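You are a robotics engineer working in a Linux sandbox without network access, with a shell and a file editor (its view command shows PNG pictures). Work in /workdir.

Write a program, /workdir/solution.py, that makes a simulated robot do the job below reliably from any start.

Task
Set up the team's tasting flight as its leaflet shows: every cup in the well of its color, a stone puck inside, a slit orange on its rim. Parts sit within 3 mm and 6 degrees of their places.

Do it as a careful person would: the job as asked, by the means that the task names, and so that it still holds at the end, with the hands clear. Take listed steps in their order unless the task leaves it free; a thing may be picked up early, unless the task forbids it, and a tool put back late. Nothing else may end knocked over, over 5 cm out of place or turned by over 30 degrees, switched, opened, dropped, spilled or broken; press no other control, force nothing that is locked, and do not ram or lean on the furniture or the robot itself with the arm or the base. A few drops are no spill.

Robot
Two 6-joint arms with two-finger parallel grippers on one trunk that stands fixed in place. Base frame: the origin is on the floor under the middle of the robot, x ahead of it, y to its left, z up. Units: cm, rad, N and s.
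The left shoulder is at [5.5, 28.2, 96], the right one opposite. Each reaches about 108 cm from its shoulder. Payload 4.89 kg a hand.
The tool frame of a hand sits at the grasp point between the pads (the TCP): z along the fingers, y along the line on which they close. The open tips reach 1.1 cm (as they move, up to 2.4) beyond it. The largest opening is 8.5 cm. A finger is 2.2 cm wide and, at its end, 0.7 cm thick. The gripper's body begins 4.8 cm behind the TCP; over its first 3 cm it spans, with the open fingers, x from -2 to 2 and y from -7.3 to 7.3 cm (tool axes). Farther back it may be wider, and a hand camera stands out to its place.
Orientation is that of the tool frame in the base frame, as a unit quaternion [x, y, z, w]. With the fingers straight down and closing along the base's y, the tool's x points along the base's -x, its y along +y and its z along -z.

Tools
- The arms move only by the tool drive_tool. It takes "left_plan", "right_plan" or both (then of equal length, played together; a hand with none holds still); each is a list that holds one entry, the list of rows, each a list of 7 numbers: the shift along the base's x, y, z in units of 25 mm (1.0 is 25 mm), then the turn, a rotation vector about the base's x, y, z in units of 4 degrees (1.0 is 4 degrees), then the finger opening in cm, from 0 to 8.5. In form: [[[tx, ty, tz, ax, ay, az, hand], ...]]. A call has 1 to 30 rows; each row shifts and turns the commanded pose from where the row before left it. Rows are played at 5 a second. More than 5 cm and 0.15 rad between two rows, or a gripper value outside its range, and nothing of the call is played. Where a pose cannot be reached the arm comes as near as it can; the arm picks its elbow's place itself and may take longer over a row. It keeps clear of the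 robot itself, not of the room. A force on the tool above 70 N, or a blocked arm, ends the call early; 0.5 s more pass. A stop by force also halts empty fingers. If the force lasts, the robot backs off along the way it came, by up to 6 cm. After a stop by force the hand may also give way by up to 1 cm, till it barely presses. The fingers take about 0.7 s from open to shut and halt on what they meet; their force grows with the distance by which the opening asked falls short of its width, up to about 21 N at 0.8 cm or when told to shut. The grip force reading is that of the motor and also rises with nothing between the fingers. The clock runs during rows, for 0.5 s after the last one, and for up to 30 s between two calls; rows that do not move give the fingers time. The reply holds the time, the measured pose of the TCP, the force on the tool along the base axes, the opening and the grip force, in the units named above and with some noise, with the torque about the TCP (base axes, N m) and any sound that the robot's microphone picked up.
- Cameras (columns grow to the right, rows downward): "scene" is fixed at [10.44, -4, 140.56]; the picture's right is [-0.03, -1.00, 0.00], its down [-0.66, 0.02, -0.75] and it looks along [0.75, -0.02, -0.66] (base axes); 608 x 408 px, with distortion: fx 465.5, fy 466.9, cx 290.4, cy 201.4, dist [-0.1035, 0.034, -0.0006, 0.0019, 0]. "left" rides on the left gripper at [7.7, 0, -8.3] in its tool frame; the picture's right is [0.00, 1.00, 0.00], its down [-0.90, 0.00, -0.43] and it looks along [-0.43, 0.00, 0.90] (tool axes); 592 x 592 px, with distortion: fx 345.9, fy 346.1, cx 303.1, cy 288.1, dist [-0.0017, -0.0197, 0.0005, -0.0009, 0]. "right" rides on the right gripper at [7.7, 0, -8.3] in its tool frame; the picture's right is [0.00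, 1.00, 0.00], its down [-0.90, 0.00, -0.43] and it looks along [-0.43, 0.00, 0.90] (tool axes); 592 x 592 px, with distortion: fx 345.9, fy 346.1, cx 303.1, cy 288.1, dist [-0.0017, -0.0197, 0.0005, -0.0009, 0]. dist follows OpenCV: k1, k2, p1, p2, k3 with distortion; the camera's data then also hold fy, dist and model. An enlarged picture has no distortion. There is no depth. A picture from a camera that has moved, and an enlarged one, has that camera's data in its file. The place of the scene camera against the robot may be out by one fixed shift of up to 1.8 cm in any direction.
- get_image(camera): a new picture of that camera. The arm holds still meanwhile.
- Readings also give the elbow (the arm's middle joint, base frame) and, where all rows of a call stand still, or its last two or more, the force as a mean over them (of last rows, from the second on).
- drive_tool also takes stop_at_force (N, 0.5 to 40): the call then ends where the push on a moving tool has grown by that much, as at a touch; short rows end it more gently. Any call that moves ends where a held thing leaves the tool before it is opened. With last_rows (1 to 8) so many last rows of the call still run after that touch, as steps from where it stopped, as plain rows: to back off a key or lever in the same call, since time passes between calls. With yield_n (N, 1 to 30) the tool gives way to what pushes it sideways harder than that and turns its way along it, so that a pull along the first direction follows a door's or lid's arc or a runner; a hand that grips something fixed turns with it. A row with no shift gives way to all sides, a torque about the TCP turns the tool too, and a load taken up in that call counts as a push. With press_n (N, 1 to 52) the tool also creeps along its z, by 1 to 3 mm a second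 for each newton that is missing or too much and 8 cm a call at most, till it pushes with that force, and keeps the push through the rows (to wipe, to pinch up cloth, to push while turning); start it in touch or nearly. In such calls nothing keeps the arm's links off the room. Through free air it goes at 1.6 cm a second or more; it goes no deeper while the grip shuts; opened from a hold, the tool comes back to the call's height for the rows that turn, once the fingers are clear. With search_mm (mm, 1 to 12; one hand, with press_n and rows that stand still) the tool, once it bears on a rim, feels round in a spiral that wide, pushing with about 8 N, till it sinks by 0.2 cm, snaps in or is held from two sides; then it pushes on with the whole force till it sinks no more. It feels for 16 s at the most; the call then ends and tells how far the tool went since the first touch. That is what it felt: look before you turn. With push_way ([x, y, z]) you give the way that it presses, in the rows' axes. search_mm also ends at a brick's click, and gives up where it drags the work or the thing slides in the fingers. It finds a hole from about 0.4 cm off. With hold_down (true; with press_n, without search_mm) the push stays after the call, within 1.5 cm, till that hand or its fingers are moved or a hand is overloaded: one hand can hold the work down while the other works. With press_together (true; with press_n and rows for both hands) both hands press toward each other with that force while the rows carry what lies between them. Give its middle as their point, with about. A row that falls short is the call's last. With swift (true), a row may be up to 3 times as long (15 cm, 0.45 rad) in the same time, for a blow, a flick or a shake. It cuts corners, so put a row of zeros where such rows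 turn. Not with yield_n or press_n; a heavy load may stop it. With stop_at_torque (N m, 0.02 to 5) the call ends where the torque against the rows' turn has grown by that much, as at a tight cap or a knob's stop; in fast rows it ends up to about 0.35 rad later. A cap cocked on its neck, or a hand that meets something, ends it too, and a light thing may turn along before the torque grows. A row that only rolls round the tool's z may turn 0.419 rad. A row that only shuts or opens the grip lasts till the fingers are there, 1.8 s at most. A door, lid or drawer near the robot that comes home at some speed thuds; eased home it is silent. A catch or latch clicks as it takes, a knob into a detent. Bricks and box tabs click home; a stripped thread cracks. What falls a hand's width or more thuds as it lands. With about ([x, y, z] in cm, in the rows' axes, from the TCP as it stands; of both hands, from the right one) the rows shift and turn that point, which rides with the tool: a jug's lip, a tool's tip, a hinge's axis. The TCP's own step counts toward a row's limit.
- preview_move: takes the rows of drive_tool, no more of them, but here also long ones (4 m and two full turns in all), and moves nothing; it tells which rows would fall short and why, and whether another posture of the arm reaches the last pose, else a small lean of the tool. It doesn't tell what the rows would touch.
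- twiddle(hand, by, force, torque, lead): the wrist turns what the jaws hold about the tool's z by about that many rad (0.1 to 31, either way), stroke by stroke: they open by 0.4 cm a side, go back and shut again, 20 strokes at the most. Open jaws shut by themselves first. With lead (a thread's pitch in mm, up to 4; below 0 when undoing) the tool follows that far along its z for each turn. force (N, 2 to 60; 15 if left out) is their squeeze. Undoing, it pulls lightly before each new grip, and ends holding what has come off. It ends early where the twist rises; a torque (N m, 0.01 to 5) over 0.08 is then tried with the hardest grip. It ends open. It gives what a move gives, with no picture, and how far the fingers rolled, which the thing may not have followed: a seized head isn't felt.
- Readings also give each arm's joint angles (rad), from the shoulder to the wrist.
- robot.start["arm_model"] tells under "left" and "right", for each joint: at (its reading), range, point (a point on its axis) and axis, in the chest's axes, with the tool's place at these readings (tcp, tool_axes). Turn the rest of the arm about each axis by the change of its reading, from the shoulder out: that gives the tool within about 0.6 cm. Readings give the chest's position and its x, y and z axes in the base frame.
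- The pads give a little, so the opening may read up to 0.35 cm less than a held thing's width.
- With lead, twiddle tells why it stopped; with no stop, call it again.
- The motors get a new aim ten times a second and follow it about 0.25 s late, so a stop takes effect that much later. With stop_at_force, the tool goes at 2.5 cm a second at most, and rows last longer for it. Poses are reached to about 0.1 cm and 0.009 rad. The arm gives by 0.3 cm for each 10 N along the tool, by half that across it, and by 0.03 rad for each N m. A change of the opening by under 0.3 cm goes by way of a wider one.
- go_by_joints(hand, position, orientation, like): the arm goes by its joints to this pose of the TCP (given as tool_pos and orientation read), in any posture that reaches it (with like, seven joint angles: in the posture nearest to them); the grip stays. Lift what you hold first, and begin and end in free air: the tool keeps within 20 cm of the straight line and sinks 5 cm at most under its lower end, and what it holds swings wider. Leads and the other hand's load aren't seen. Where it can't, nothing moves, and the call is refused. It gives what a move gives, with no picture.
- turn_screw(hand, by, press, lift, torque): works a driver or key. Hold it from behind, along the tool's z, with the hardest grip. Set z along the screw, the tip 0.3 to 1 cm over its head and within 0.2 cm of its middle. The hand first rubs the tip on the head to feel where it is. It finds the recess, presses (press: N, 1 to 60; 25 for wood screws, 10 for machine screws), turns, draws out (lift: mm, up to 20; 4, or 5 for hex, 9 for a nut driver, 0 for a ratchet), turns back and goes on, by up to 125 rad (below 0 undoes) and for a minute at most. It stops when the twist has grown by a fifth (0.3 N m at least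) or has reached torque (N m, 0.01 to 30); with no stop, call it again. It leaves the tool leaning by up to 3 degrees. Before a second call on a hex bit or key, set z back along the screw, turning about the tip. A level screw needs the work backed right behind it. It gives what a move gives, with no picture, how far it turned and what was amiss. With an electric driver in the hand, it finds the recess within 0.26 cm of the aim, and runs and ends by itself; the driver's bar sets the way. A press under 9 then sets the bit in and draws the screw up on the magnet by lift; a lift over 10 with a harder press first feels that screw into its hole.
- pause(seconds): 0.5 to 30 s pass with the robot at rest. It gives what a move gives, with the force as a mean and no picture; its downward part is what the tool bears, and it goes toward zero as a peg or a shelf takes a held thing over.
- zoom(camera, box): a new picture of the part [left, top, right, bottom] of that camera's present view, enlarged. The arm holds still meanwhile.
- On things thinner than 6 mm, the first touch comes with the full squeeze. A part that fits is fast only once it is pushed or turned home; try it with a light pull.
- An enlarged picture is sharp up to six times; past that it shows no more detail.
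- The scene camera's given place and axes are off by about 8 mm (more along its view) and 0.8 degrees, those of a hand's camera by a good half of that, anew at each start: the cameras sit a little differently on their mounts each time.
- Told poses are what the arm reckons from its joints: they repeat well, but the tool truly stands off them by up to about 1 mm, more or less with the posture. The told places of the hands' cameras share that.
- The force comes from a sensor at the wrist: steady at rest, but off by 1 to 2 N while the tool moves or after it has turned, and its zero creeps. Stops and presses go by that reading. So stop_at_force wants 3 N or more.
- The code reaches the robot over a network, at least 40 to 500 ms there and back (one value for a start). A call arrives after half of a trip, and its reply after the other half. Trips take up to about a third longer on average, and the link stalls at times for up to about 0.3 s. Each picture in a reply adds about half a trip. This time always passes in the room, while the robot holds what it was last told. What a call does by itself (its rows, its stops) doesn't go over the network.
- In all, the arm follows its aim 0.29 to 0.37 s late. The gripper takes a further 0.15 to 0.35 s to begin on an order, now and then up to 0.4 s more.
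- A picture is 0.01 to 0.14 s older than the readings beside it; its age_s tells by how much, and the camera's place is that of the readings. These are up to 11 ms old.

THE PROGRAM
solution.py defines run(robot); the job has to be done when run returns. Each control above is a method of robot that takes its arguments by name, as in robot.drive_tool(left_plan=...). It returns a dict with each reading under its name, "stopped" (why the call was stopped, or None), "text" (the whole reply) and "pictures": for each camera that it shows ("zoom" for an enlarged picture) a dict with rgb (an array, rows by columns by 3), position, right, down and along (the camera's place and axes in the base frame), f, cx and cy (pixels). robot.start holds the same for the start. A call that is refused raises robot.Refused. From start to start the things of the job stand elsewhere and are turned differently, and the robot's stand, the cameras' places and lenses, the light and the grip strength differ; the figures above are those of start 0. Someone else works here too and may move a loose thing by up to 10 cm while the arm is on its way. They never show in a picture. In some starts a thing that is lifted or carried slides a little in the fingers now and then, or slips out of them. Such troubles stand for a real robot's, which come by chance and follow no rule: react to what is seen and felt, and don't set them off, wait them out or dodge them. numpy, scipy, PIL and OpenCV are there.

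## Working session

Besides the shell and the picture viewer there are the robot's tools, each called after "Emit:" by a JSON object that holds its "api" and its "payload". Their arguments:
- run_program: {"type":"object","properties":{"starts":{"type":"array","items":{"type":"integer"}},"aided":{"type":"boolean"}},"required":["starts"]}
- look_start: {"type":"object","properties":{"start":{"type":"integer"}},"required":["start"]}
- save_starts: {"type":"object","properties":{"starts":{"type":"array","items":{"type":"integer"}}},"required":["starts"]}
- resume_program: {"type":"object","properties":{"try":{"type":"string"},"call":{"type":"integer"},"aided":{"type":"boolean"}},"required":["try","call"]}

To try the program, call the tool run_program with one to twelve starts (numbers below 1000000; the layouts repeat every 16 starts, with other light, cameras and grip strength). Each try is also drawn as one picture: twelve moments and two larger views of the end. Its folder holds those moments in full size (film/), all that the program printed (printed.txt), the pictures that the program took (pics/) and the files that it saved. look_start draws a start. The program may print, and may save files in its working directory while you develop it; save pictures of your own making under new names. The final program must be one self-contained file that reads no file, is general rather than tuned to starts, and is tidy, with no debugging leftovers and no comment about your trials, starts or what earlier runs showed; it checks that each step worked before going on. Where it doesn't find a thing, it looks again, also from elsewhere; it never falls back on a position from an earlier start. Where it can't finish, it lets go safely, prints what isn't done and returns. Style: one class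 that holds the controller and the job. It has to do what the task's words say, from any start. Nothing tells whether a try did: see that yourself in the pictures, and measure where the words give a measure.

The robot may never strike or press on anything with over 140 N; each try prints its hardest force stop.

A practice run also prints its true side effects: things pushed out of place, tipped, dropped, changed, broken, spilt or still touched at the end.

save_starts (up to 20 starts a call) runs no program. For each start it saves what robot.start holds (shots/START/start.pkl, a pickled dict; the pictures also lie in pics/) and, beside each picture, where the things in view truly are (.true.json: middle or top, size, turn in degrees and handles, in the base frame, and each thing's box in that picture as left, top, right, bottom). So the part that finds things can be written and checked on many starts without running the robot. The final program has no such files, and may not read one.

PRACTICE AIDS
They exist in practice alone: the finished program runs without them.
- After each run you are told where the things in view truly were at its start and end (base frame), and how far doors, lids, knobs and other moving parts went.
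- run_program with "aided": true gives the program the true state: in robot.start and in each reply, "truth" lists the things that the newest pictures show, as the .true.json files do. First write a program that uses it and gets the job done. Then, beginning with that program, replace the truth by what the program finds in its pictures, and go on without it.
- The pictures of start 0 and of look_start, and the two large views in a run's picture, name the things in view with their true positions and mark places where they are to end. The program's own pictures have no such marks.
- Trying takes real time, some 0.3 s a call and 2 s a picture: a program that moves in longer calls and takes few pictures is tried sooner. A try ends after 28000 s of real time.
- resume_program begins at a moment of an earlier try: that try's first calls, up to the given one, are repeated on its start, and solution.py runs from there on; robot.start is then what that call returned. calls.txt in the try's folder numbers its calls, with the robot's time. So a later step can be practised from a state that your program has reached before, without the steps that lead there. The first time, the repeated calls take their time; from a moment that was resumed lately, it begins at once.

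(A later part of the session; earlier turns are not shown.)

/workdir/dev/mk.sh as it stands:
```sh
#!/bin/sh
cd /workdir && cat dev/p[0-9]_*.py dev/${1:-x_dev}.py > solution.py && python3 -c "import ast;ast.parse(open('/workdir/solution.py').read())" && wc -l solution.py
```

```bash
cd /workdir
cat > dev/t11.py <<'E'
from common import *
import re
# cup seating: offset of the true cup at first contact relative to the true well
for name in sorted(glob.glob('/workdir/runs/012*')):
    L=open(name+'/trace.txt').read().split('take ')
    out=[]
    for blk in L:
        if not blk.startswith('cup'): continue
        hd=blk.split('\n')[0].split(); left=re.search(r'left (-?[\d.]+)\n',blk); 
        w=re.search(r'well \[(.*?)\] d\[(.*?)\]',blk)
        st=re.search(r'changed by as much[^\[]*\[(.*?)\] F\[(.*?)\]',blk)
        if left: out.append(f"{hd[4][0]}{hd[6]}:{left.group(1)}")
    print(name[-7:],' '.join(out))
E
python3 dev/t11.py; grep -v fingers runs/012_start22/trace.txt | sed -n 2,24p | cut -c1-175
```

```text
_start1 l-30:0.14 r-45:1.23 r-45:-0.33
start10 r20:0.00 l20:0.53 r10:0.55 l-0:0.56 r-0:0.57
start15 l-20:0.58 l-0:0.64 l-0:0.62 l-0:-0.01 l-0:0.53
start18 r20:0.60 l-0:0.62 r-0:0.48 r-0:0.59 r-0:0.46
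start21 r-10:-0.01 r-0:0.60 l-0:0.53 l-0:0.01 r-0:0.64
start22 r10:0.58 r-0:0.70 l-0:0.56 r-0:0.55 r-0:0.57
start27 r20:0.59 r-10:0.53 l-0:0.53 r-0:0.57 r-0:0.80
start28 r-30:0.48 r20:0.49 r10:-0.01 r-10:0.58 l-0:0.55
_start3 r-45:-0.24 r-30:0.56
_start4 r20:0.59 l-0:0.53 r-0:0.38 r-0:0.54 r-0:0.59
_start7 l20:-0.06 r20:0.61 r10:0.63 l-0:-0.02 r-0:0.55
_start8 r-30:0.43 r10:0.63 r10:0.64 r-0:0.61 r-0:0.50
take cup call 24 t48 right lean 10 cost 0.6 [ 92.77 -12.9   74.    10.     0.  ] -> [ 70.89 -14.09  74.9   10.     0.  ]
  fit 26 cup [ 92.78 -12.85  74.    10.     0.  ] d[0.02 0.04 0.   0.   0.  ] 0.97/1.00
  fit 29 cup [ 92.72 -12.83  74.    10.     0.  ] d[-0.05  0.03  0.    0.    0.  ] 0.95/1.00
  fit 33 cup [ 73.08 -13.77  81.54  10.24  -0.05] d[-0.06 -0.   -0.    0.   -0.06] 0.91/0.74
  fit 33 well [ 70.85 -14.12  74.     0.     0.  ] d[-0.04 -0.03  0.    0.    0.  ] 0.84/1.00
  call 35 STOP the force on the tool changed by as much as was asked; the c [ 70.87 -14.09  79.76  10.25  10.02] F[-0.5 -0.6  0.1] gap 5.17
  left 0.58
  call 36 STOP it sank and bears again, or is held from two sides; the comm [ 70.88 -14.11  79.17   9.78   9.9 ] F[-0.5  0.2  0.9] gap 5.17
  fit 37 cup [ 70.81 -14.12  74.89   9.78  -0.35] d[-0.06 -0.   -0.    0.   -0.12] 0.91/0.75
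  stands [ 0.02  0.01 -0.01 -0.22 -0.22]
  fit 40 cup [ 70.8  -14.08  74.9   10.     0.  ] d[-0.04  0.05  0.    0.    0.  ] 0.97/1.00
take cup call 40 t86 right lean -0 cost 0.0 [ 66.92 -27.12  74.     0.     0.  ] -> [ 82.76 -25.98  74.9    0.     0.  ]
  fit 42 cup [ 66.89 -27.14  74.     0.     0.  ] d[-0.03 -0.02  0.    0.    0.  ] 0.98/1.00
  fit 45 cup [ 66.82 -27.11  74.     0.     0.  ] d[-0.07  0.03  0.    0.    0.  ] 0.95/0.96
  fit 49 cup [ 86.53 -25.9   81.45  -0.23   0.75] d[-0.02  0.   -0.02  0.    0.75] 0.87/0.71
  fit 49 well [ 82.79 -25.93  74.     0.     0.  ] d[0.03 0.05 0.   0.   0.  ] 0.83/1.00
  call 51 STOP the force on the tool changed by as much as was asked; the c [ 82.79 -25.96  79.94  -0.34  -0.  ] F[-1.1 -0.8  0.9] gap 5.17
  left 0.70
  call 52 STOP it sank and bears again, or is held from two sides; the comm [ 82.71 -26.02  79.29   0.23  -0.  ] F[-0.4 -0.2  0.7] gap 5.17
  fit 53 cup [ 82.63 -26.02  74.95   0.23   0.51] d[-0.05  0.    0.    0.    0.62] 0.88/0.72
  stands [-0.11 -0.09  0.05  0.23 -0.11]
  fit 56 cup [ 82.67 -25.96  74.9    0.     0.  ] d[-0.12 -0.03  0.    0.    0.  ] 0.95/1.00
take cup call 56 t120 left lean -0 cost 0.0 [ 39.68   8.78  74.   330.     0.  ] -> [ 64.96  -8.14  74.9  330.     0.  ]
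```

```bash
cd /workdir; ls; ls dev; wc -l dev/*.py; cat dev/mk.sh; cat dev/p0_head.py
```

```text
cams.py
dev
pics
runs
shots
solution.py
start0
common.py
lib0.py
m1.py
mk.sh
mont.py
p0_head.py
p1_ctrl.py
p2_see.py
p3_job.py
t1.py
t10.py
t11.py
t2.py
t3.py
t4.py
t5.py
t6.py
t7.py
t8.py
t9.py
t_board.py
t_board2.py
x_collect.py
x_dev.py
x_drop.py
   51 dev/common.py
   39 dev/lib0.py
   23 dev/m1.py
    9 dev/mont.py
  366 dev/p0_head.py
  333 dev/p1_ctrl.py
  132 dev/p2_see.py
  354 dev/p3_job.py
   10 dev/t1.py
    8 dev/t10.py
   13 dev/t11.py
   35 dev/t2.py
   42 dev/t3.py
   27 dev/t4.py
   24 dev/t5.py
   13 dev/t6.py
   24 dev/t7.py
   35 dev/t8.py
   14 dev/t9.py
   32 dev/t_board.py
    6 dev/t_board2.py
   30 dev/x_collect.py
   75 dev/x_dev.py
  155 dev/x_drop.py
 1850 total
#!/bin/sh
cd /workdir && cat dev/p[0-9]_*.py dev/${1:-x_dev}.py > solution.py && python3 -c "import ast;ast.parse(open('/workdir/solution.py').read())" && wc -l solution.py
"""Set up the tasting flight as its leaflet shows: cups, then pucks, then oranges.

Lengths are in cm and angles in degrees. A pose of a hand is [x, y, z, yaw, lean]:
the tool points down, is leant about its closing axis (above zero: away from its
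camera's side) and is then turned about the vertical. The board's frame has its
origin in the middle well and its x toward the blade.
"""
import itertools
from types import SimpleNamespace

import cv2
import numpy as np
from scipy.optimize import least_squares, linear_sum_assignment
from scipy.spatial.transform import Rotation

HANDS = ("left", "right")
OPEN = 8.5
STRAIGHT = 2.4  # so far above a part's place the hand moves only up and down
CAMERA = np.array([7.7, 0.0, -8.3])
CAMERA_AXIS = np.array([-0.43, 0.0, 0.903])

# The kit. HUES gives each color's hue and spread, in the order of the wells.
HUES = {"red": (4, 11), "yellow": (49, 11), "green": (118, 40), "pink": (326, 20), "blue": (218, 22)}
TABLE = 74.0
BOARD_TOP, WELL_FLOOR, WELL_PITCH = 1.8, 0.9, 8.4
CUP_RADIUS, CUP_HEIGHT, CUP_FLOOR, RIM_MIDDLE = 2.6, 5.6, 1.4, 2.475
PUCK_RADIUS, PUCK_HEIGHT = 1.5, 1.6
ORANGE_RADIUS, ORANGE_THICK, SLIT_DEPTH = 2.7, 0.7, 1.5
RACK_TOP, RACK_FLOOR, RACK_PITCH = 1.2, 0.5, 4.4
ORANGE_BEARING = 55.0
LEAFLET_LEAN = 25.0

# A map of the table in the board's frame.
MAP_CELL = 0.4
MAP_X, MAP_Y = np.arange(-52, 52, MAP_CELL), np.arange(-24, 42, MAP_CELL)


def turn(axis, degrees):
    """Rotation matrices about the axis 0, 1 or 2."""
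    angle = np.radians(np.asarray(degrees, float))
    i, j = (axis + 1) % 3, (axis + 2) % 3
    matrix = np.zeros(angle.shape + (3, 3))
    matrix[..., axis, axis] = 1
    matrix[..., i, i] = matrix[..., j, j] = np.cos(angle)
    matrix[..., j, i], matrix[..., i, j] = np.sin(angle), -np.sin(angle)
    return matrix


def upright(pose):
    """Axes of a thing with this pose that stands upright at zero lean."""
    return turn(2, pose[..., 3]) @ turn(1, -pose[..., 4])


def tool_axes(pose):
    return upright(pose) * [-1, 1, -1]


def wrap(degrees, period=360):
    return (degrees + period / 2) % period - period / 2


def bearing(vector):
    return np.degrees(np.arctan2(vector[..., 1], vector[..., 0]))


def tip_reach(opening):
    """How far the finger tips stand beyond the TCP."""
    return np.sqrt(5.7 ** 2 - (opening / 2 - 0.6) ** 2) - 3.28


def hand_balls(opening):
    """Balls (x, y, z, radius) in the tool frame that cover fingers, gripper and camera."""
    tip, half = tip_reach(opening), opening / 2
    balls = [(7.7, 0, -9.5, 2.8), (4.5, 0, -11, 2.5), (-5.5, 0, -13, 3.2), (0, 0, -7.2, 2.4)]
    balls += [(0, 0, z, 4.4) for z in (-10.5, -14, -18, -22, -26)]
    for side in (-1, 1):
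        balls += [(x, side * (half + 0.35), tip - z, 0.4) for x in (-0.75, 0, 0.75) for z in (0.4, 1.4)]
        balls += [(x, side * (half + 0.6), tip - 2.7, 0.7) for x in (-0.5, 0.5)]
        balls += [(0, side * (half + 1.0), tip - 4.6, 1.5), (0, side * (half / 2 + 3.2), -6.8, 2.1),
                  (0, side * 3.0, -6.8, 2.1)]
    return np.array(balls)


def prism(middle, half, yaw=0.0, rounding=0.0, axes=None):
    """An obstacle: a box whose outline in its own xy plane is widened by the rounding."""
    return np.asarray(middle, float), turn(2, yaw) if axes is None else axes, np.asarray(half, float), rounding


def prism_distance(shape, points):
    middle, axes, half, rounding = shape
    beyond = np.abs((points - middle) @ axes) - half
    across = np.hypot(np.maximum(beyond[..., 0], 0), np.maximum(beyond[..., 1], 0)) - rounding
    across += np.minimum(np.maximum(beyond[..., 0], beyond[..., 1]), 0)
    above = beyond[..., 2]
    return np.hypot(np.maximum(across, 0), np.maximum(above, 0)) + np.minimum(np.maximum(across, above), 0)


def board_shapes(place, yaw):
    """The board's tray, handle and blade, given a function that places board coordinates."""
    return [prism(place(1.5, -0.4), [23.5, 4.1, BOARD_TOP], yaw), prism(place(-27, -0.4), [6, 1.6, BOARD_TOP], yaw),
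            prism(place(29, 3.5), [7.5, 3.8, BOARD_TOP + 0.1], yaw + 42)]


ON_BOARD = np.min([prism_distance(shape, np.stack(np.broadcast_arrays(MAP_X, MAP_Y[:, None], 0), -1))
                   for shape in board_shapes(lambda x, y: [x, y, 0], 0)], axis=0) < 0.3


def project(view, points):
    """Pixels of points in the base frame; NaN for those far out of the view."""
    local = (points - view.position) @ view.axes
    depth = np.where(local[..., 2] > 1, local[..., 2], np.nan)
    x, y = local[..., 0] / depth, local[..., 1] / depth
    k1, k2, p1, p2, k3 = view.dist
    r2 = x * x + y * y
    r2 = np.where(r2 < 1.8, r2, np.nan)
    gain = 1 + r2 * (k1 + r2 * (k2 + r2 * k3))
    return view.centre + view.focal * np.stack([x * gain + 2 * p1 * x * y + p2 * (r2 + 2 * x * x),
                                                y * gain + 2 * p2 * x * y + p1 * (r2 + 2 * y * y)], -1)


def sample(image, pixels):
    """The image's values at a 2-D array of pixels; zero outside of it."""
    return cv2.remap(image, np.nan_to_num(pixels, nan=-9).astype(np.float32), None, cv2.INTER_LINEAR)


def ring_mean(image, inner, outer, cell):
    size = int(outer / cell)
    radius = np.hypot(*np.mgrid[-size:size + 1, -size:size + 1]) * cell
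    kernel = ((radius >= inner) & (radius <= outer)).astype(np.float32)
    return cv2.filter2D(image, -1, kernel / kernel.sum())


def peaks(image, count, apart):
    """The (row, column, value) of the highest spots, at least `apart` cells from each other."""
    image, found = image.copy(), []
    for _ in range(count):
        row, column = np.unravel_index(image.argmax(), image.shape)
        found.append((row, column, image[row, column]))
        cv2.circle(image, (int(column), int(row)), int(apart), -9, -1)
    return found


def best_stamps(image, stamp, size, cell, angles, count):
    """Where the turned weights stamp(x, y) answer best to the image: a list of (answer, row, column, angle)."""
    ys, xs = np.mgrid[-size:size + cell / 2:cell, -size:size + cell / 2:cell]
    answers = []
    for angle in angles:
        c, s = turn(2, angle)[:2, 0]
        kernel = stamp(c * xs + s * ys, c * ys - s * xs).astype(np.float32)
        answers.append(cv2.filter2D(image.astype(np.float32), -1, kernel / kernel[kernel > 0].sum(),
                                    borderType=cv2.BORDER_CONSTANT))
    answers = np.array(answers)
    return [(value, row, column, angles[answers[:, row, column].argmax()])
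            for row, column, value in peaks(answers.max(0), count, 3 / cell)]


def hsv(view):
    return cv2.split(cv2.cvtColor(cv2.GaussianBlur(view.rgb, (0, 0), 0.8).astype(np.float32) / 255,
                                  cv2.COLOR_RGB2HSV))


def tints(view):
    """For each color of the kit, a picture of how well each pixel shows it."""
    if "tints" not in view.fields:
        hue, saturation, value = hsv(view)
        strength = np.clip(saturation * value / (value + 0.05) / 0.3, 0, 1)
        view.fields["tints"] = {color: strength * np.exp(-(wrap(hue - middle) / spread) ** 2)
                                for color, (middle, spread) in HUES.items()}
    return view.fields["tints"]


def edge_field(view, blur):
    """The color gradient's outer product (xx, xy, yy) at each pixel; zero where the hand hides the view."""
    if blur not in view.fields:
        lab = cv2.cvtColor(view.rgb.astype(np.float32) / 255, cv2.COLOR_RGB2Lab) * np.float32([0.8, 1, 1])
        lab = cv2.GaussianBlur(lab, (0, 0), blur)
        gx, gy = (cv2.Scharr(lab, -1, k, 1 - k, scale=blur / 32) for k in (1, 0))
        view.fields[blur] = np.dstack([(gx * gx).sum(2), (gx * gy).sum(2), (gy * gy).sum(2), view.clear])
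    return view.fields[blur]


def circle(radius, z, count=48, eye=None, facing=0):
    """Points and tangents of a level circle; with facing, of its half toward (+1) or away from (-1) the eye."""
    angle = np.linspace(0, 2 * np.pi, count, endpoint=False)
    out = np.column_stack([np.cos(angle), np.sin(angle), np.zeros(count)])
    lines = np.hstack([out * radius + [0, 0, z], np.cross([0, 0, 1], out)])
    return lines[facing * (out @ eye - radius) > 0] if facing else lines


def segment(start, end, count):
    start, end = np.array(start, float), np.array(end, float)
    points = start + (np.arange(count)[:, None] + 0.5) / count * (end - start)
    return np.hstack([points, np.tile((end - start) / np.linalg.norm(end - start), (count, 1))])


def through(lines, eye, radius, z):
    """Which of the points are seen through a level round opening."""
    points = lines[:, :3]
    crossing = points + (eye - points) * ((z - points[:, 2:]) / (eye[2] - points[:, 2:]))
    return np.hypot(crossing[:, 0], crossing[:, 1]) < radius


def shifted(lines, x, y=0.0):
    return lines + [x, y, 0, 0, 0, 0]


def well_outline(eye):
    floor = circle(2.6, 0.8, 64)
    return np.vstack([floor[through(floor, eye, 2.72, 1.6)], circle(2.77, 1.6, 64), circle(2.98, BOARD_TOP, 32)])


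def puck_outline(eye):
    return np.vstack([circle(1.48, PUCK_HEIGHT - 0.05, 64, eye, -1), circle(1.42, PUCK_HEIGHT, 48, eye, 1),
                      circle(1.48, 0.05, 48, eye, 1)])


def rim_outline(eye):
    return np.vstack([circle(2.61, CUP_HEIGHT, 64), circle(2.33, CUP_HEIGHT, 64),
                      circle(2.61, CUP_HEIGHT - 0.25, 64, eye, 1), circle(2.33, CUP_HEIGHT - 0.25, 32, eye, -1)])


def cup_outline(eye):
    return np.vstack([rim_outline(eye), circle(CUP_RADIUS, CUP_FLOOR, 64), circle(2.55, 0.03, 48, eye, 1)])


def orange_outline(eye, sunk=0.0):
    """The rind's two edges, and its ends as seen from the eye; the lowest `sunk` cm are hidden."""
    low = np.arcsin(sunk / ORANGE_RADIUS)
    toward = np.arctan2(eye[2], eye[0])
    spread = np.arccos(ORANGE_RADIUS / np.hypot(eye[0], eye[2]))
    first, last = max(low, toward - spread), min(np.pi - low, toward + spread)
    lines = []
    for y in (-ORANGE_THICK / 2, ORANGE_THICK / 2):
        angle = np.linspace(*((low, np.pi - low) if eye[1] / y > 1 else (first, last)), 40)
        out = np.column_stack([np.cos(angle), np.zeros(40), np.sin(angle)])
        lines.append(np.hstack([out * ORANGE_RADIUS + [0, y, 0], np.cross([0, 1, 0], out)]))
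    for angle in (first, last):
        x, z = ORANGE_RADIUS * np.cos(angle), ORANGE_RADIUS * np.sin(angle)
        lines.append(segment([x, -0.3, z], [x, 0.3, z], 16))
    return np.vstack(lines)


def racked_outline(eye):
    return orange_outline(eye, RACK_TOP - RACK_FLOOR)


def rack_outline(eye):
    """The rack's top, with its x along the slots, and the ends of the slots."""
    corners = [(x, y, RACK_TOP) for x, y in ((-3.5, -11.5), (3.5, -11.5), (3.5, 11.5), (-3.5, 11.5))]
    lines = [segment(corners[k - 1], corners[k], 30 if k % 2 else 60) for k in range(4)]
    for y in (np.arange(5) - 2) * RACK_PITCH:
        side = y + np.sign(eye[1] - y) * 0.4
        lines.append(segment([-2.6, side, RACK_TOP], [2.6, side, RACK_TOP], 10))
    return np.vstack(lines)


def edge_response(view, lines, poses, blur):
    """Edge strength across and along the lines for each pose, and whether each point is in view."""
    axes = upright(poses).transpose(0, 2, 1)
    pixels = project(view, poses[:, None, :3] + lines[:, :3] @ axes)
    middle = len(poses) // 2
    along = project(view, poses[middle, :3] + (lines[:, :3] + 0.05 * lines[:, 3:]) @ axes[middle]) - pixels[middle]
    tx, ty = np.nan_to_num(along / np.linalg.norm(along, axis=1, keepdims=True)).T
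    xx, xy, yy, seen = np.moveaxis(sample(edge_field(view, blur), pixels), 2, 0)
    across = np.maximum(xx * ty * ty - 2 * xy * tx * ty + yy * tx * tx, 0)
    return across, np.maximum(xx + yy - across, 0), seen > 0.99


def fit_outline(views, outline, pose, spans):
    """The pose within the spans (along its own yaw's axes) at which the outline lies best on the pictures' edges.

    Returns the pose, the share of its visible points that lie on an edge, and the share that is visible.
    """
    pose, spans = np.array(pose, float), np.array(spans, float)
    scale = max(view.focal[0] / np.linalg.norm(view.position - pose[:3]) for view in views)
    free = np.count_nonzero(spans)
    fine = 1.5 / scale * np.array([1, 1, 1, 15, 15])
    counts = np.minimum(np.ceil(spans / fine), (0, 60, 22, 8, 4, 3)[free]).astype(int)
    steps = spans / np.maximum(counts, 1)
    while True:
        blur = float(np.clip(np.round((steps / fine).max()), 1, 6))
        offsets = np.stack(np.meshgrid(*[np.arange(-n, n + 1) for n in counts], indexing="ij"), -1).reshape(-1, 5)
        poses = offsets * steps
        poses[:, :3] = poses[:, :3] @ turn(2, pose[3]).T
        poses += pose
        total, responses = 0, []
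        for view in views:
            lines = outline((view.position - pose[:3]) @ upright(pose))
            across, along, seen = edge_response(view, lines, poses, blur)
            strength = across ** 0.25 - 0.5 * along ** 0.25
            total = total + np.where(seen, strength, np.mean(strength[seen]) if seen.any() else 0).sum(1)
            responses.append(((across > 6 * along + 0.5) & seen, seen))
        best = np.argmax(total - 1e-6 * np.abs(offsets).sum(1))
        pose = poses[best]
        if (steps / fine).max() < 0.08:
            hits, seen = (np.concatenate([response[k][best] for response in responses]) for k in (0, 1))
            return pose, hits.sum() / max(seen.sum(), 1), seen.mean()
        counts, steps = np.minimum(counts, 3 if free < 4 else 2), steps / 2


def warmth(view):
    """How much redder than blue each pixel is: high on wood, highest on oranges, near zero on stone and paper."""
    red, green, blue = cv2.split(cv2.GaussianBlur(view.rgb, (0, 0), 0.8).astype(np.float32))
    return (red - blue) / (red + blue + 12)


# For each kind of part: its outline, its shape (half length, half thickness, rounding, height), the opening
# that goes round it and the one that lets it go, the leans of the hand that suit it, and the angle from the
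# tool's z at which the camera is to see it and its place.
KINDS = {
    "cup": SimpleNamespace(outline=cup_outline, shape=(0, 0, CUP_RADIUS, CUP_HEIGHT), wide=8.5, loose=6.9,
                           leans=(0, 10, -10, 20, -20, -30, -38, -45, -52), sight=12),
    "puck": SimpleNamespace(outline=puck_outline, shape=(0, 0, PUCK_RADIUS, PUCK_HEIGHT), wide=5.4, loose=4.2,
                            leans=(0, 8, -8, 16, -16, 24, -24, -32), sight=12),
    "orange": SimpleNamespace(outline=orange_outline, shape=(ORANGE_RADIUS, ORANGE_THICK / 2, 0, ORANGE_RADIUS),
                              wide=2.8, loose=2.4, leans=(0, 6, -6, 12, -12, 18, -18, 24, -24), sight=4)}
TIP_HEIGHT = 0.45
UP = np.array([0, 0, 1.0, 0, 0])


def width_of(kind):
    return 2 * sum(KINDS[kind].shape[1:3])


def planned_grip(kind, lean):
    """The pose of a part in the frame of the leaning hand that holds it upright."""
    corner = 1.1 * abs(np.sin(np.radians(lean)))
    height, bite = {"cup": (4.3, 2.06), "puck": (TIP_HEIGHT + 0.55 + corner, 0.55),
                    "orange": (SLIT_DEPTH + 0.75, 0.5)}[kind]
    return np.array([*([0, 0, bite - tip_reach(width_of(kind))] - height * turn(1, lean)[:, 2]), 0, -lean])


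def grip_of(hand_pose, pose):
    return np.concatenate([(pose[:3] - hand_pose[:3]) @ upright(hand_pose), pose[3:] - hand_pose[3:]])


def carried(hand_pose, grip):
    """The pose of the part in a hand with this pose."""
    return np.concatenate([hand_pose[:3] + upright(hand_pose) @ grip[:3], hand_pose[3:] + grip[3:]])


def holding(poses, grip):
    """The poses of the hand that give the part these poses."""
    poses = np.array(poses, float)
    poses[..., 3:] -= grip[3:]
    poses[..., :3] -= upright(poses) @ grip[:3]
    return poses


def held_balls(kind, grip):
    """Balls in the tool frame that outline a held part."""
    length, thickness, rounding, height = KINDS[kind].shape
    ring = circle(1, 0, 8)[:, :3] * [length + rounding - 0.3, thickness + rounding - 0.3, 0]
    points = grip[:3] + np.vstack([ring + [0, 0, 0.3], ring + [0, 0, height - 0.3]]) @ upright(grip).T
    return np.column_stack([points * [-1, 1, -1], np.full(len(points), 0.3)])


def shape_of(part):
    length, thickness, rounding, height = KINDS[part.kind].shape
    axes = upright(part.pose)
    return prism(part.pose[:3] + axes[:, 2] * height / 2, [length, thickness, height / 2], rounding=rounding, axes=axes)


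class Trouble(Exception):
    """A step did not work out."""
```

```bash
cd /workdir; cat dev/p1_ctrl.py
```

```text
class TastingFlight:
    """The controller of the two arms and the job."""

    def __init__(self, robot):
        self.robot = robot
        self.state = dict(robot.start)
        self.opening = {hand: OPEN for hand in HANDS}
        self.aim = {hand: self.reading(hand) for hand in HANDS}
        self.mount = {}
        self.table = TABLE
        self.board = self.rack = self.leaflet = None
        self.parts = []
        self.load = {hand: None for hand in HANDS}
        self.links = {}
        for hand in HANDS:
            model = robot.start["arm_model"][hand]
            point, axis = np.array(model["point"]), np.array(model["axis"])
            across, camera = axis[1], robot.start["pictures"][hand]
            lengths = [np.linalg.norm(np.cross(point[k + 1] - point[k], across)) for k in (2, 3)]
            self.links[hand] = SimpleNamespace(
                base=point[0] + robot.start["chest position"], spin=np.sign(axis[0][2]),
                shoulder=(point[1] - point[0]) @ across, offset=(point[5] - point[0]) @ across,
                upper=lengths[0], fore=lengths[1], wrist=abs((point[6] - point[5]) @ axis[5]),
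                tool=abs((model["tcp"] - point[5]) @ axis[6]),
                lever=np.array([camera[key] for key in ("right", "down", "along")])
                @ (camera["position"] - np.array(robot.start[hand + "_tool_pos"])))

    # ------------------------------------------------------------------ arm model

    def pose(self, hand):
        axes = Rotation.from_quat(self.state[hand + "_orientation"]).as_matrix()
        heading = np.degrees(self.state[hand + "_joint angles"][0]) * self.links[hand].spin
        yaw = heading + wrap(bearing(axes[:, 1]) - 90 - heading)
        lean = np.degrees(np.arctan2(axes[:, 2] @ turn(2, yaw)[:, 0], -axes[2, 2]))
        return np.array([*self.state[hand + "_tool_pos"], yaw, lean])

    def posture(self, hand, poses):
        """Heading, elbow bend, wrist roll and a cover of balls for the arm at each pose."""
        link, axes = self.links[hand], tool_axes(poses)
        wrist = poses[:, :3] - link.tool * axes[:, :, 2] - link.base
        radius = np.maximum(np.hypot(wrist[:, 0], wrist[:, 1]), abs(link.offset) + 0.01)
        heading = bearing(wrist) - np.degrees(np.arcsin(link.offset / radius))
        ahead, across = turn(2, heading)[:, :, 0], turn(2, heading)[:, :, 1]
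        forward = np.cross(axes[:, :, 2], across)
        square = np.linalg.norm(forward, axis=1)
        forward /= np.maximum(square, 1e-6)[:, None]
        knuckle = wrist - link.wrist * forward - link.offset * across
        out, span = (knuckle * ahead).sum(1), np.linalg.norm(knuckle, axis=1)
        bend = np.degrees(np.arccos(np.clip(
            (span ** 2 - link.upper ** 2 - link.fore ** 2) / (2 * link.upper * link.fore), -1, 1)))
        rise = np.arctan2(knuckle[:, 2], out) + np.arccos(np.clip(
            (span ** 2 + link.upper ** 2 - link.fore ** 2) / (2 * link.upper * span), -1, 1))
        elbow = link.upper * (np.cos(rise)[:, None] * ahead + np.sin(rise)[:, None] * [0, 0, 1])
        roll = np.degrees(np.arctan2((np.cross(forward, axes[:, :, 0]) * axes[:, :, 2]).sum(1),
                                     -(forward * axes[:, :, 0]).sum(1)))
        balls = [(elbow * t + link.shoulder * across, 6.5) for t in np.linspace(0, 1, 5)]
        balls += [(elbow + (knuckle - elbow) * t, 5.2) for t in np.linspace(0, 1, 7)]
        balls += [(knuckle + link.offset * across * t, 5.2) for t in (-0.2, 0.5, 1.0)]
        balls += [(wrist - link.wrist * forward * t, 4.8) for t in (0.5, 1.3)]
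        return SimpleNamespace(
            heading=heading, bend=bend, roll=roll, ahead=ahead, span=span,
            reached=(bend > 7) & (bend < 155) & (np.abs(roll) < 168) & (out > 8) & (square > 0.45),
            centres=np.stack([centre for centre, _ in balls], 1) + link.base,
            radii=np.array([size for _, size in balls]))

    def unwound(self, hand, poses):
        """The same poses, with the yaw that the wrist can take without passing its stop."""
        poses = np.array(poses, float, ndmin=2)
        heading = self.posture(hand, poses).heading
        poses[:, 3] = heading + wrap(poses[:, 3] - heading)
        return poses

    def within_reach(self, hand, poses):
        """The same poses, drawn toward the arm's base where the elbow would be stretched."""
        link, flat = self.links[hand], np.array(poses, float, ndmin=2)
        arm = self.posture(hand, flat)
        flat[:, :3] -= arm.ahead * np.clip(arm.span - (link.upper + link.fore) * np.cos(np.radians(8)), 0, 4)[:, None]
        return flat.reshape(np.shape(poses))

    def cover(self, hand, poses, tool_balls):
        arm = self.posture(hand, poses)
        centres = poses[:, None, :3] + tool_balls[:, :3] @ tool_axes(poses).transpose(0, 2, 1)
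        return arm, np.concatenate([centres, arm.centres], 1), np.concatenate([tool_balls[:, 3], arm.radii])

    def clearance(self, hand, poses, tool_balls, obstacles, with_other=True):
        """The least room at each pose; -inf where the arm does not reach it."""
        arm, centres, radii = self.cover(hand, poses, tool_balls)
        room = np.full(len(poses), -np.inf)
        centres = centres[arm.reached]
        margin = radii + np.where(radii > 2, 0.8, 0)
        least = np.full(len(centres), np.inf)
        for shape in obstacles:
            least = np.minimum(least, (prism_distance(shape, centres) - margin).min(1, initial=np.inf))
        other = self.other(hand)
        _, others, sizes = self.cover(other, self.pose(other)[None], hand_balls(OPEN))
        large = radii > 1
        for centre, size in zip(others[0][sizes > 1], sizes[sizes > 1]) if with_other else ():
            gap = np.linalg.norm(centres[:, large] - centre, axis=2) - radii[large] - size - 3
            least = np.minimum(least, gap.min(1, initial=np.inf))
        room[arm.reached] = least
        return room

    @staticmethod
    def other(hand):
        return HANDS[1 - HANDS.index(hand)]

    # ------------------------------------------------------------------ controller

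    def call(self, control, **arguments):
        reply = getattr(self.robot, control)(**arguments)
        self.state.update(reply)
        return reply

    def reading(self, hand):
        return np.array(self.state[hand + "_tool_pos"]), Rotation.from_quat(self.state[hand + "_orientation"])

    def play(self, hand, poses, rest=0, **options):
        """Drive through the poses, one row each. Returns why it stopped early, or None.

        Rows count from the commanded pose, which the arm meets only to within a millimeter, so that pose is tracked.
        """
        poses = np.vstack([poses, np.tile(poses[-1], (rest, 1))])
        for first in range(0, len(poses), 30):
            place, axes = self.aim[hand]
            places = np.vstack([place, poses[first:first + 30, :3]])
            axes = Rotation.concatenate([axes, Rotation.from_matrix(tool_axes(poses[first:first + 30]))])
            turns = (axes[1:] * axes[:-1].inv()).as_rotvec(degrees=True)
            rows = np.column_stack([np.diff(places, axis=0) / 2.5, turns / 4, np.full(len(turns), self.opening[hand])])
            stopped = self.call("drive_tool", **{hand + "_plan": [rows.round(6).tolist()]}, **options)["stopped"]
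            place, measured = self.reading(hand)
            off, askew = place - places[-1], (measured * axes[-1].inv()).as_rotvec(degrees=True)
            self.aim[hand] = (places[-1] + off * np.where(np.abs(off) > 0.16, 1, 0.2),
                              Rotation.from_rotvec(askew * np.where(np.abs(askew) > 0.7, 1, 0.2), degrees=True) * axes[-1])
            if stopped:
                return stopped
        return None

    def stand(self, hand, rows, **options):
        return self.call("drive_tool", **{hand + "_plan": [[[0.0] * 6 + [float(self.opening[hand])]] * rows]}, **options)

    def set_fingers(self, hand, opening):
        self.opening[hand] = opening
        self.stand(hand, 3)

    def leg(self, hand, start, goal, step, swing=False):
        """Poses from start to goal: on a straight line, or in a swing about the arm's base."""
        count = int(np.ceil(max(np.linalg.norm(goal[:3] - start[:3]) * (1.3 if swing else 1) / step,
                                np.linalg.norm(goal[3:] - start[3:]) / min(7.5, 2.4 * step), 1)))
        share = np.linspace(0, 1, count + 1)[1:, None]
        poses = start + share * (goal - start)
        if swing:
            base = self.links[hand].base[:2]
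            ends = [complex(*(pose[:2] - base)) for pose in (start, goal)]
            flat = (abs(ends[0]) + share * (abs(ends[1]) - abs(ends[0]))) * np.exp(
                1j * (np.angle(ends[0]) + share * np.angle(ends[1] / ends[0])))
            poses[:, :2] = base + np.hstack([flat.real, flat.imag])
        return poses

    def route(self, hand, goal, tool_balls, obstacles, step):
        """The lowest clear way to the goal, or None."""
        start, goal = self.pose(hand), self.unwound(hand, goal)[0]
        wanted = min(1.2, self.clearance(hand, np.array([start, goal]), tool_balls, obstacles).min() - 0.1)
        base = self.links[hand].base
        lowest = min(start[2], goal[2])
        for height, inward, swing in itertools.chain(
                itertools.product(lowest + np.array([0, 2, 4, 6, 9, 13, 18]), [0], (False, True)),
                itertools.product(lowest + np.array([4, 9, 18, 28]), (6, 15, 30), (False, True))):
            corners = [start]
            for end in (start, goal):
                corner = end.copy()
                corner[2] = max(end[2], height)
                out = end[:2] - base[:2]
                corner[:2] -= out / np.linalg.norm(out) * np.clip(np.linalg.norm(out) - 55, 0, inward)
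                corners.append(corner)
            corners.append(goal)
            legs = [(a, b, swing and k == 1) for k, (a, b) in enumerate(zip(corners, corners[1:]))
                    if k == 1 or np.abs(a - b).max() > 0.01]
            probes = np.vstack([self.leg(hand, a, b, 1.2, curved) for a, b, curved in legs])
            room = self.clearance(hand, probes, tool_balls, obstacles).min()
            if np.isfinite(room) and room >= wanted:
                return np.vstack([self.leg(hand, a, b, step, curved) for a, b, curved in legs])
        return None

    def travel(self, hand, goal):
        load = self.load[hand]
        balls = hand_balls(width_of(load.kind) if load else self.opening[hand])
        if load:
            balls = np.vstack([balls, held_balls(load.kind, load.grip)])
        poses = self.route(hand, goal, balls, self.obstacles(), 3.5 if load else 4.5)
        if poses is None:
            raise Trouble(f"no clear way for the {hand} hand")
        stopped = self.play(hand, poses, rest=1)
        if stopped or np.linalg.norm(self.pose(hand)[:3] - poses[-1, :3]) > 1:
            raise Trouble(f"the {hand} hand did not arrive ({stopped})")

    def glide(self, hand, corners, **options):
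        """Go on straight lines through corners (pose, step per row). Returns why it stopped early, or None."""
        start, legs = self.pose(hand), []
        for pose, step in corners:
            pose = self.unwound(hand, pose)[0]
            legs.append(self.leg(hand, start, pose, step))
            start = pose
        return self.play(hand, np.vstack(legs), rest=1, **options)

    def lower(self, hand, goal, slow=0.0, beyond=0.0):
        """Come down on the goal and up to `beyond` past it till a touch, gently from `slow` cm above it.

        Returns how far above the goal the hand ended.
        """
        for _ in range(2):
            height = self.pose(hand)[2] - goal[2]
            stages = [(STRAIGHT, 0.5), (slow, 0.5), (-beyond, 0.1)]
            corners = [(goal + UP * level, step) for level, step in stages if level < height] or [(goal, 0.1)]
            if not self.glide(hand, corners, stop_at_force=4.0) or self.pose(hand)[2] - goal[2] < STRAIGHT:
                break
        return self.pose(hand)[2] - goal[2]

    def lift(self, hand, goal):
        """Go straight up, and then on to the goal."""
        start = self.pose(hand)
        corner = start + UP * np.clip(goal[2] - start[2], 0, STRAIGHT)
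        return self.glide(hand, [(corner, 0.8), (goal, 1.8)])

    def park(self, hand):
        base = self.links[hand].base
        side = np.sign(base[1])
        goal = np.array([base[0] + 40, base[1] + 6 * side, self.table + 38, 25 * side, 0])
        if np.linalg.norm(self.pose(hand)[:3] - goal[:3]) > 2:
            self.travel(hand, goal)

    # ------------------------------------------------------------------ the room

    def on_board(self, x, y=0.0, z=0.0):
        """Base-frame points from coordinates in the board's frame, z above the table."""
        local = np.stack(np.broadcast_arrays(x, y, z), -1)
        return local @ turn(2, self.board[2]).T + [self.board[0], self.board[1], self.table]

    def fixtures(self):
        """The obstacles that are no work: table, robot's stand and leaflet."""
        shapes = [prism([0, 0, self.table - 50], [500, 500, 50]), prism([6, 0, 75], [14, 60, 5]),
                  prism([0, 0, 110], [0, 0, 50], rounding=5)]
        if self.board is None:
            return shapes + [prism([100, 0, self.table], [80, 200, 22])]
        x, y, skew, half = (0, 19, 0, 32) if self.leaflet is None else (*self.leaflet, 21.5)
        axes = turn(2, self.board[2] + skew) @ turn(0, -LEAFLET_LEAN)
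        return shapes + [prism(self.on_board(x, y) + axes @ [0, 5, 14.5], [half, 5, 15], axes=axes)]

    def ceiling(self):
        """The height over which nothing of the kit stands, wherever it is."""
        tops = [part.pose[2] + KINDS[part.kind].shape[3] for part in self.parts]
        return max([self.table + WELL_FLOOR + CUP_HEIGHT] + tops)

    def obstacles(self):
        """What a traveling hand keeps clear of."""
        return self.fixtures() + [prism([100, 0, self.ceiling() - 50], [80, 200, 50])]

    # ------------------------------------------------------------------ seeing

    def view(self, camera, picture):
        axes = np.column_stack([picture["right"], picture["down"], picture["along"]])
        view = SimpleNamespace(
            camera=camera, rgb=np.ascontiguousarray(picture["rgb"]), fields={},
            told_position=np.array(picture["position"]), told_axes=axes,
            focal=np.array([picture["f"], picture.get("fy", picture["f"])]),
            centre=np.array([picture["cx"], picture["cy"]]), dist=picture.get("dist", np.zeros(5)),
            clear=np.ones(picture["rgb"].shape[:2], np.float32))
        if camera in HANDS:
            view.told_position = self.state[camera + "_tool_pos"] + axes @ self.links[camera].lever
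        self.remount(view, self.mount.get(camera, np.zeros(6)))
        if camera in HANDS:
            self.hide_hand(view)
        return view

    def hide_hand(self, view):
        """Mark the pixels that the hand's own fingers and body cover."""
        pose, opening = self.pose(view.camera), self.state[view.camera + "_finger_gap"]
        tip, half = tip_reach(opening), opening / 2
        margin = 0.1 if view.camera in self.mount else 0.6
        parts = [((-1.1, 1.1), (half, half + 0.8), (tip - 3.8, tip)),
                 ((-0.8, 0.8), (half + 0.5, half + 1.5), (tip - 5, tip - 1.5)),
                 ((-1.6, 1.6), (half + 0.4, half + 3.2), (-7, tip - 3.6)),
                 ((-2, 2), (0, 7.3), (-7.5, -4.8)), ((-3.2, 3.2), (0, 2.2), (-7.5, -5.4))]
        for part, side in itertools.product(parts, (-1, 1)):
            corners = np.array(list(itertools.product(*[(low - margin, high + margin) for low, high in part])))
            local = (pose[:3] + corners * [1, side, 1] @ tool_axes(pose).T - view.position) @ view.axes
            pixels = view.centre + view.focal * local[:, :2] / np.maximum(local[:, 2:], 0.5)
            cv2.fillConvexPoly(view.clear, cv2.convexHull(pixels.round().astype(np.int32)), 0)

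    @staticmethod
    def remount(view, error):
        """Correct the view's place and axes by the camera's mounting error (shift, turn)."""
        view.position = view.told_position + view.told_axes @ error[:3]
        view.axes = view.told_axes @ Rotation.from_rotvec(error[3:], degrees=True).as_matrix()
        return view

    def look(self, camera):
        return self.view(camera, self.call("get_image", camera=camera)["pictures"][camera])

    def viewpoint(self, hand, target, distance, yaw, lean):
        """A clear pose near the one asked from which the hand's camera sees the target."""
        options = np.array(list(itertools.product(
            (0, -20, 20, -40, 40, -70, 70), (0, 10, -10, 20, 30, 45), (0, 6, 12, 20))), float)
        poses = np.zeros((len(options), 5))
        poses[:, 3:] = options[:, :2] + [yaw, lean]
        sight = turn(1, 7.0) @ CAMERA_AXIS
        offsets = CAMERA + (distance + options[:, 2:]) * sight
        poses[:, :3] = target - np.einsum("nij,nj->ni", tool_axes(poses), offsets)
        usable = self.clearance(hand, poses, hand_balls(OPEN), self.obstacles()) > 2
        usable &= self.posture(hand, poses).bend > 18
        if not usable.any():
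            return None
        return poses[np.argmin(np.where(usable, np.abs(options) @ [0.4, 1, 1.5], np.inf))]

    def spot_board(self, view):
        """Find the row of five colored wells anywhere in the view: (score, [x, y, yaw])."""
        cell = 0.5
        xs, ys = np.arange(15, 125, cell), np.arange(-100, 100, cell)
        pixels = project(view, np.stack(np.broadcast_arrays(xs, ys[:, None], self.table + 1.2), -1))
        spots = []
        for tint in tints(view).values():
            flat = sample(tint, pixels)
            spots.append(np.sqrt(np.clip(ring_mean(flat, 0, 1.8, cell) - ring_mean(flat, 3.2, 4, cell), 0, 1)))
        best = (0.0, None)
        for yaw in np.arange(-180, 180, 2.0):
            step = turn(2, yaw)[:2, 0] * WELL_PITCH / cell
            total = sum(cv2.warpAffine(spot, np.column_stack([np.eye(2), (2 - k) * step]), spot.shape[::-1])
                        for k, spot in enumerate(spots))
            row, column = np.unravel_index(total.argmax(), total.shape)
            if total[row, column] > best[0]:
                best = (total[row, column], np.array([xs[column], ys[row], yaw]))
        return best
```

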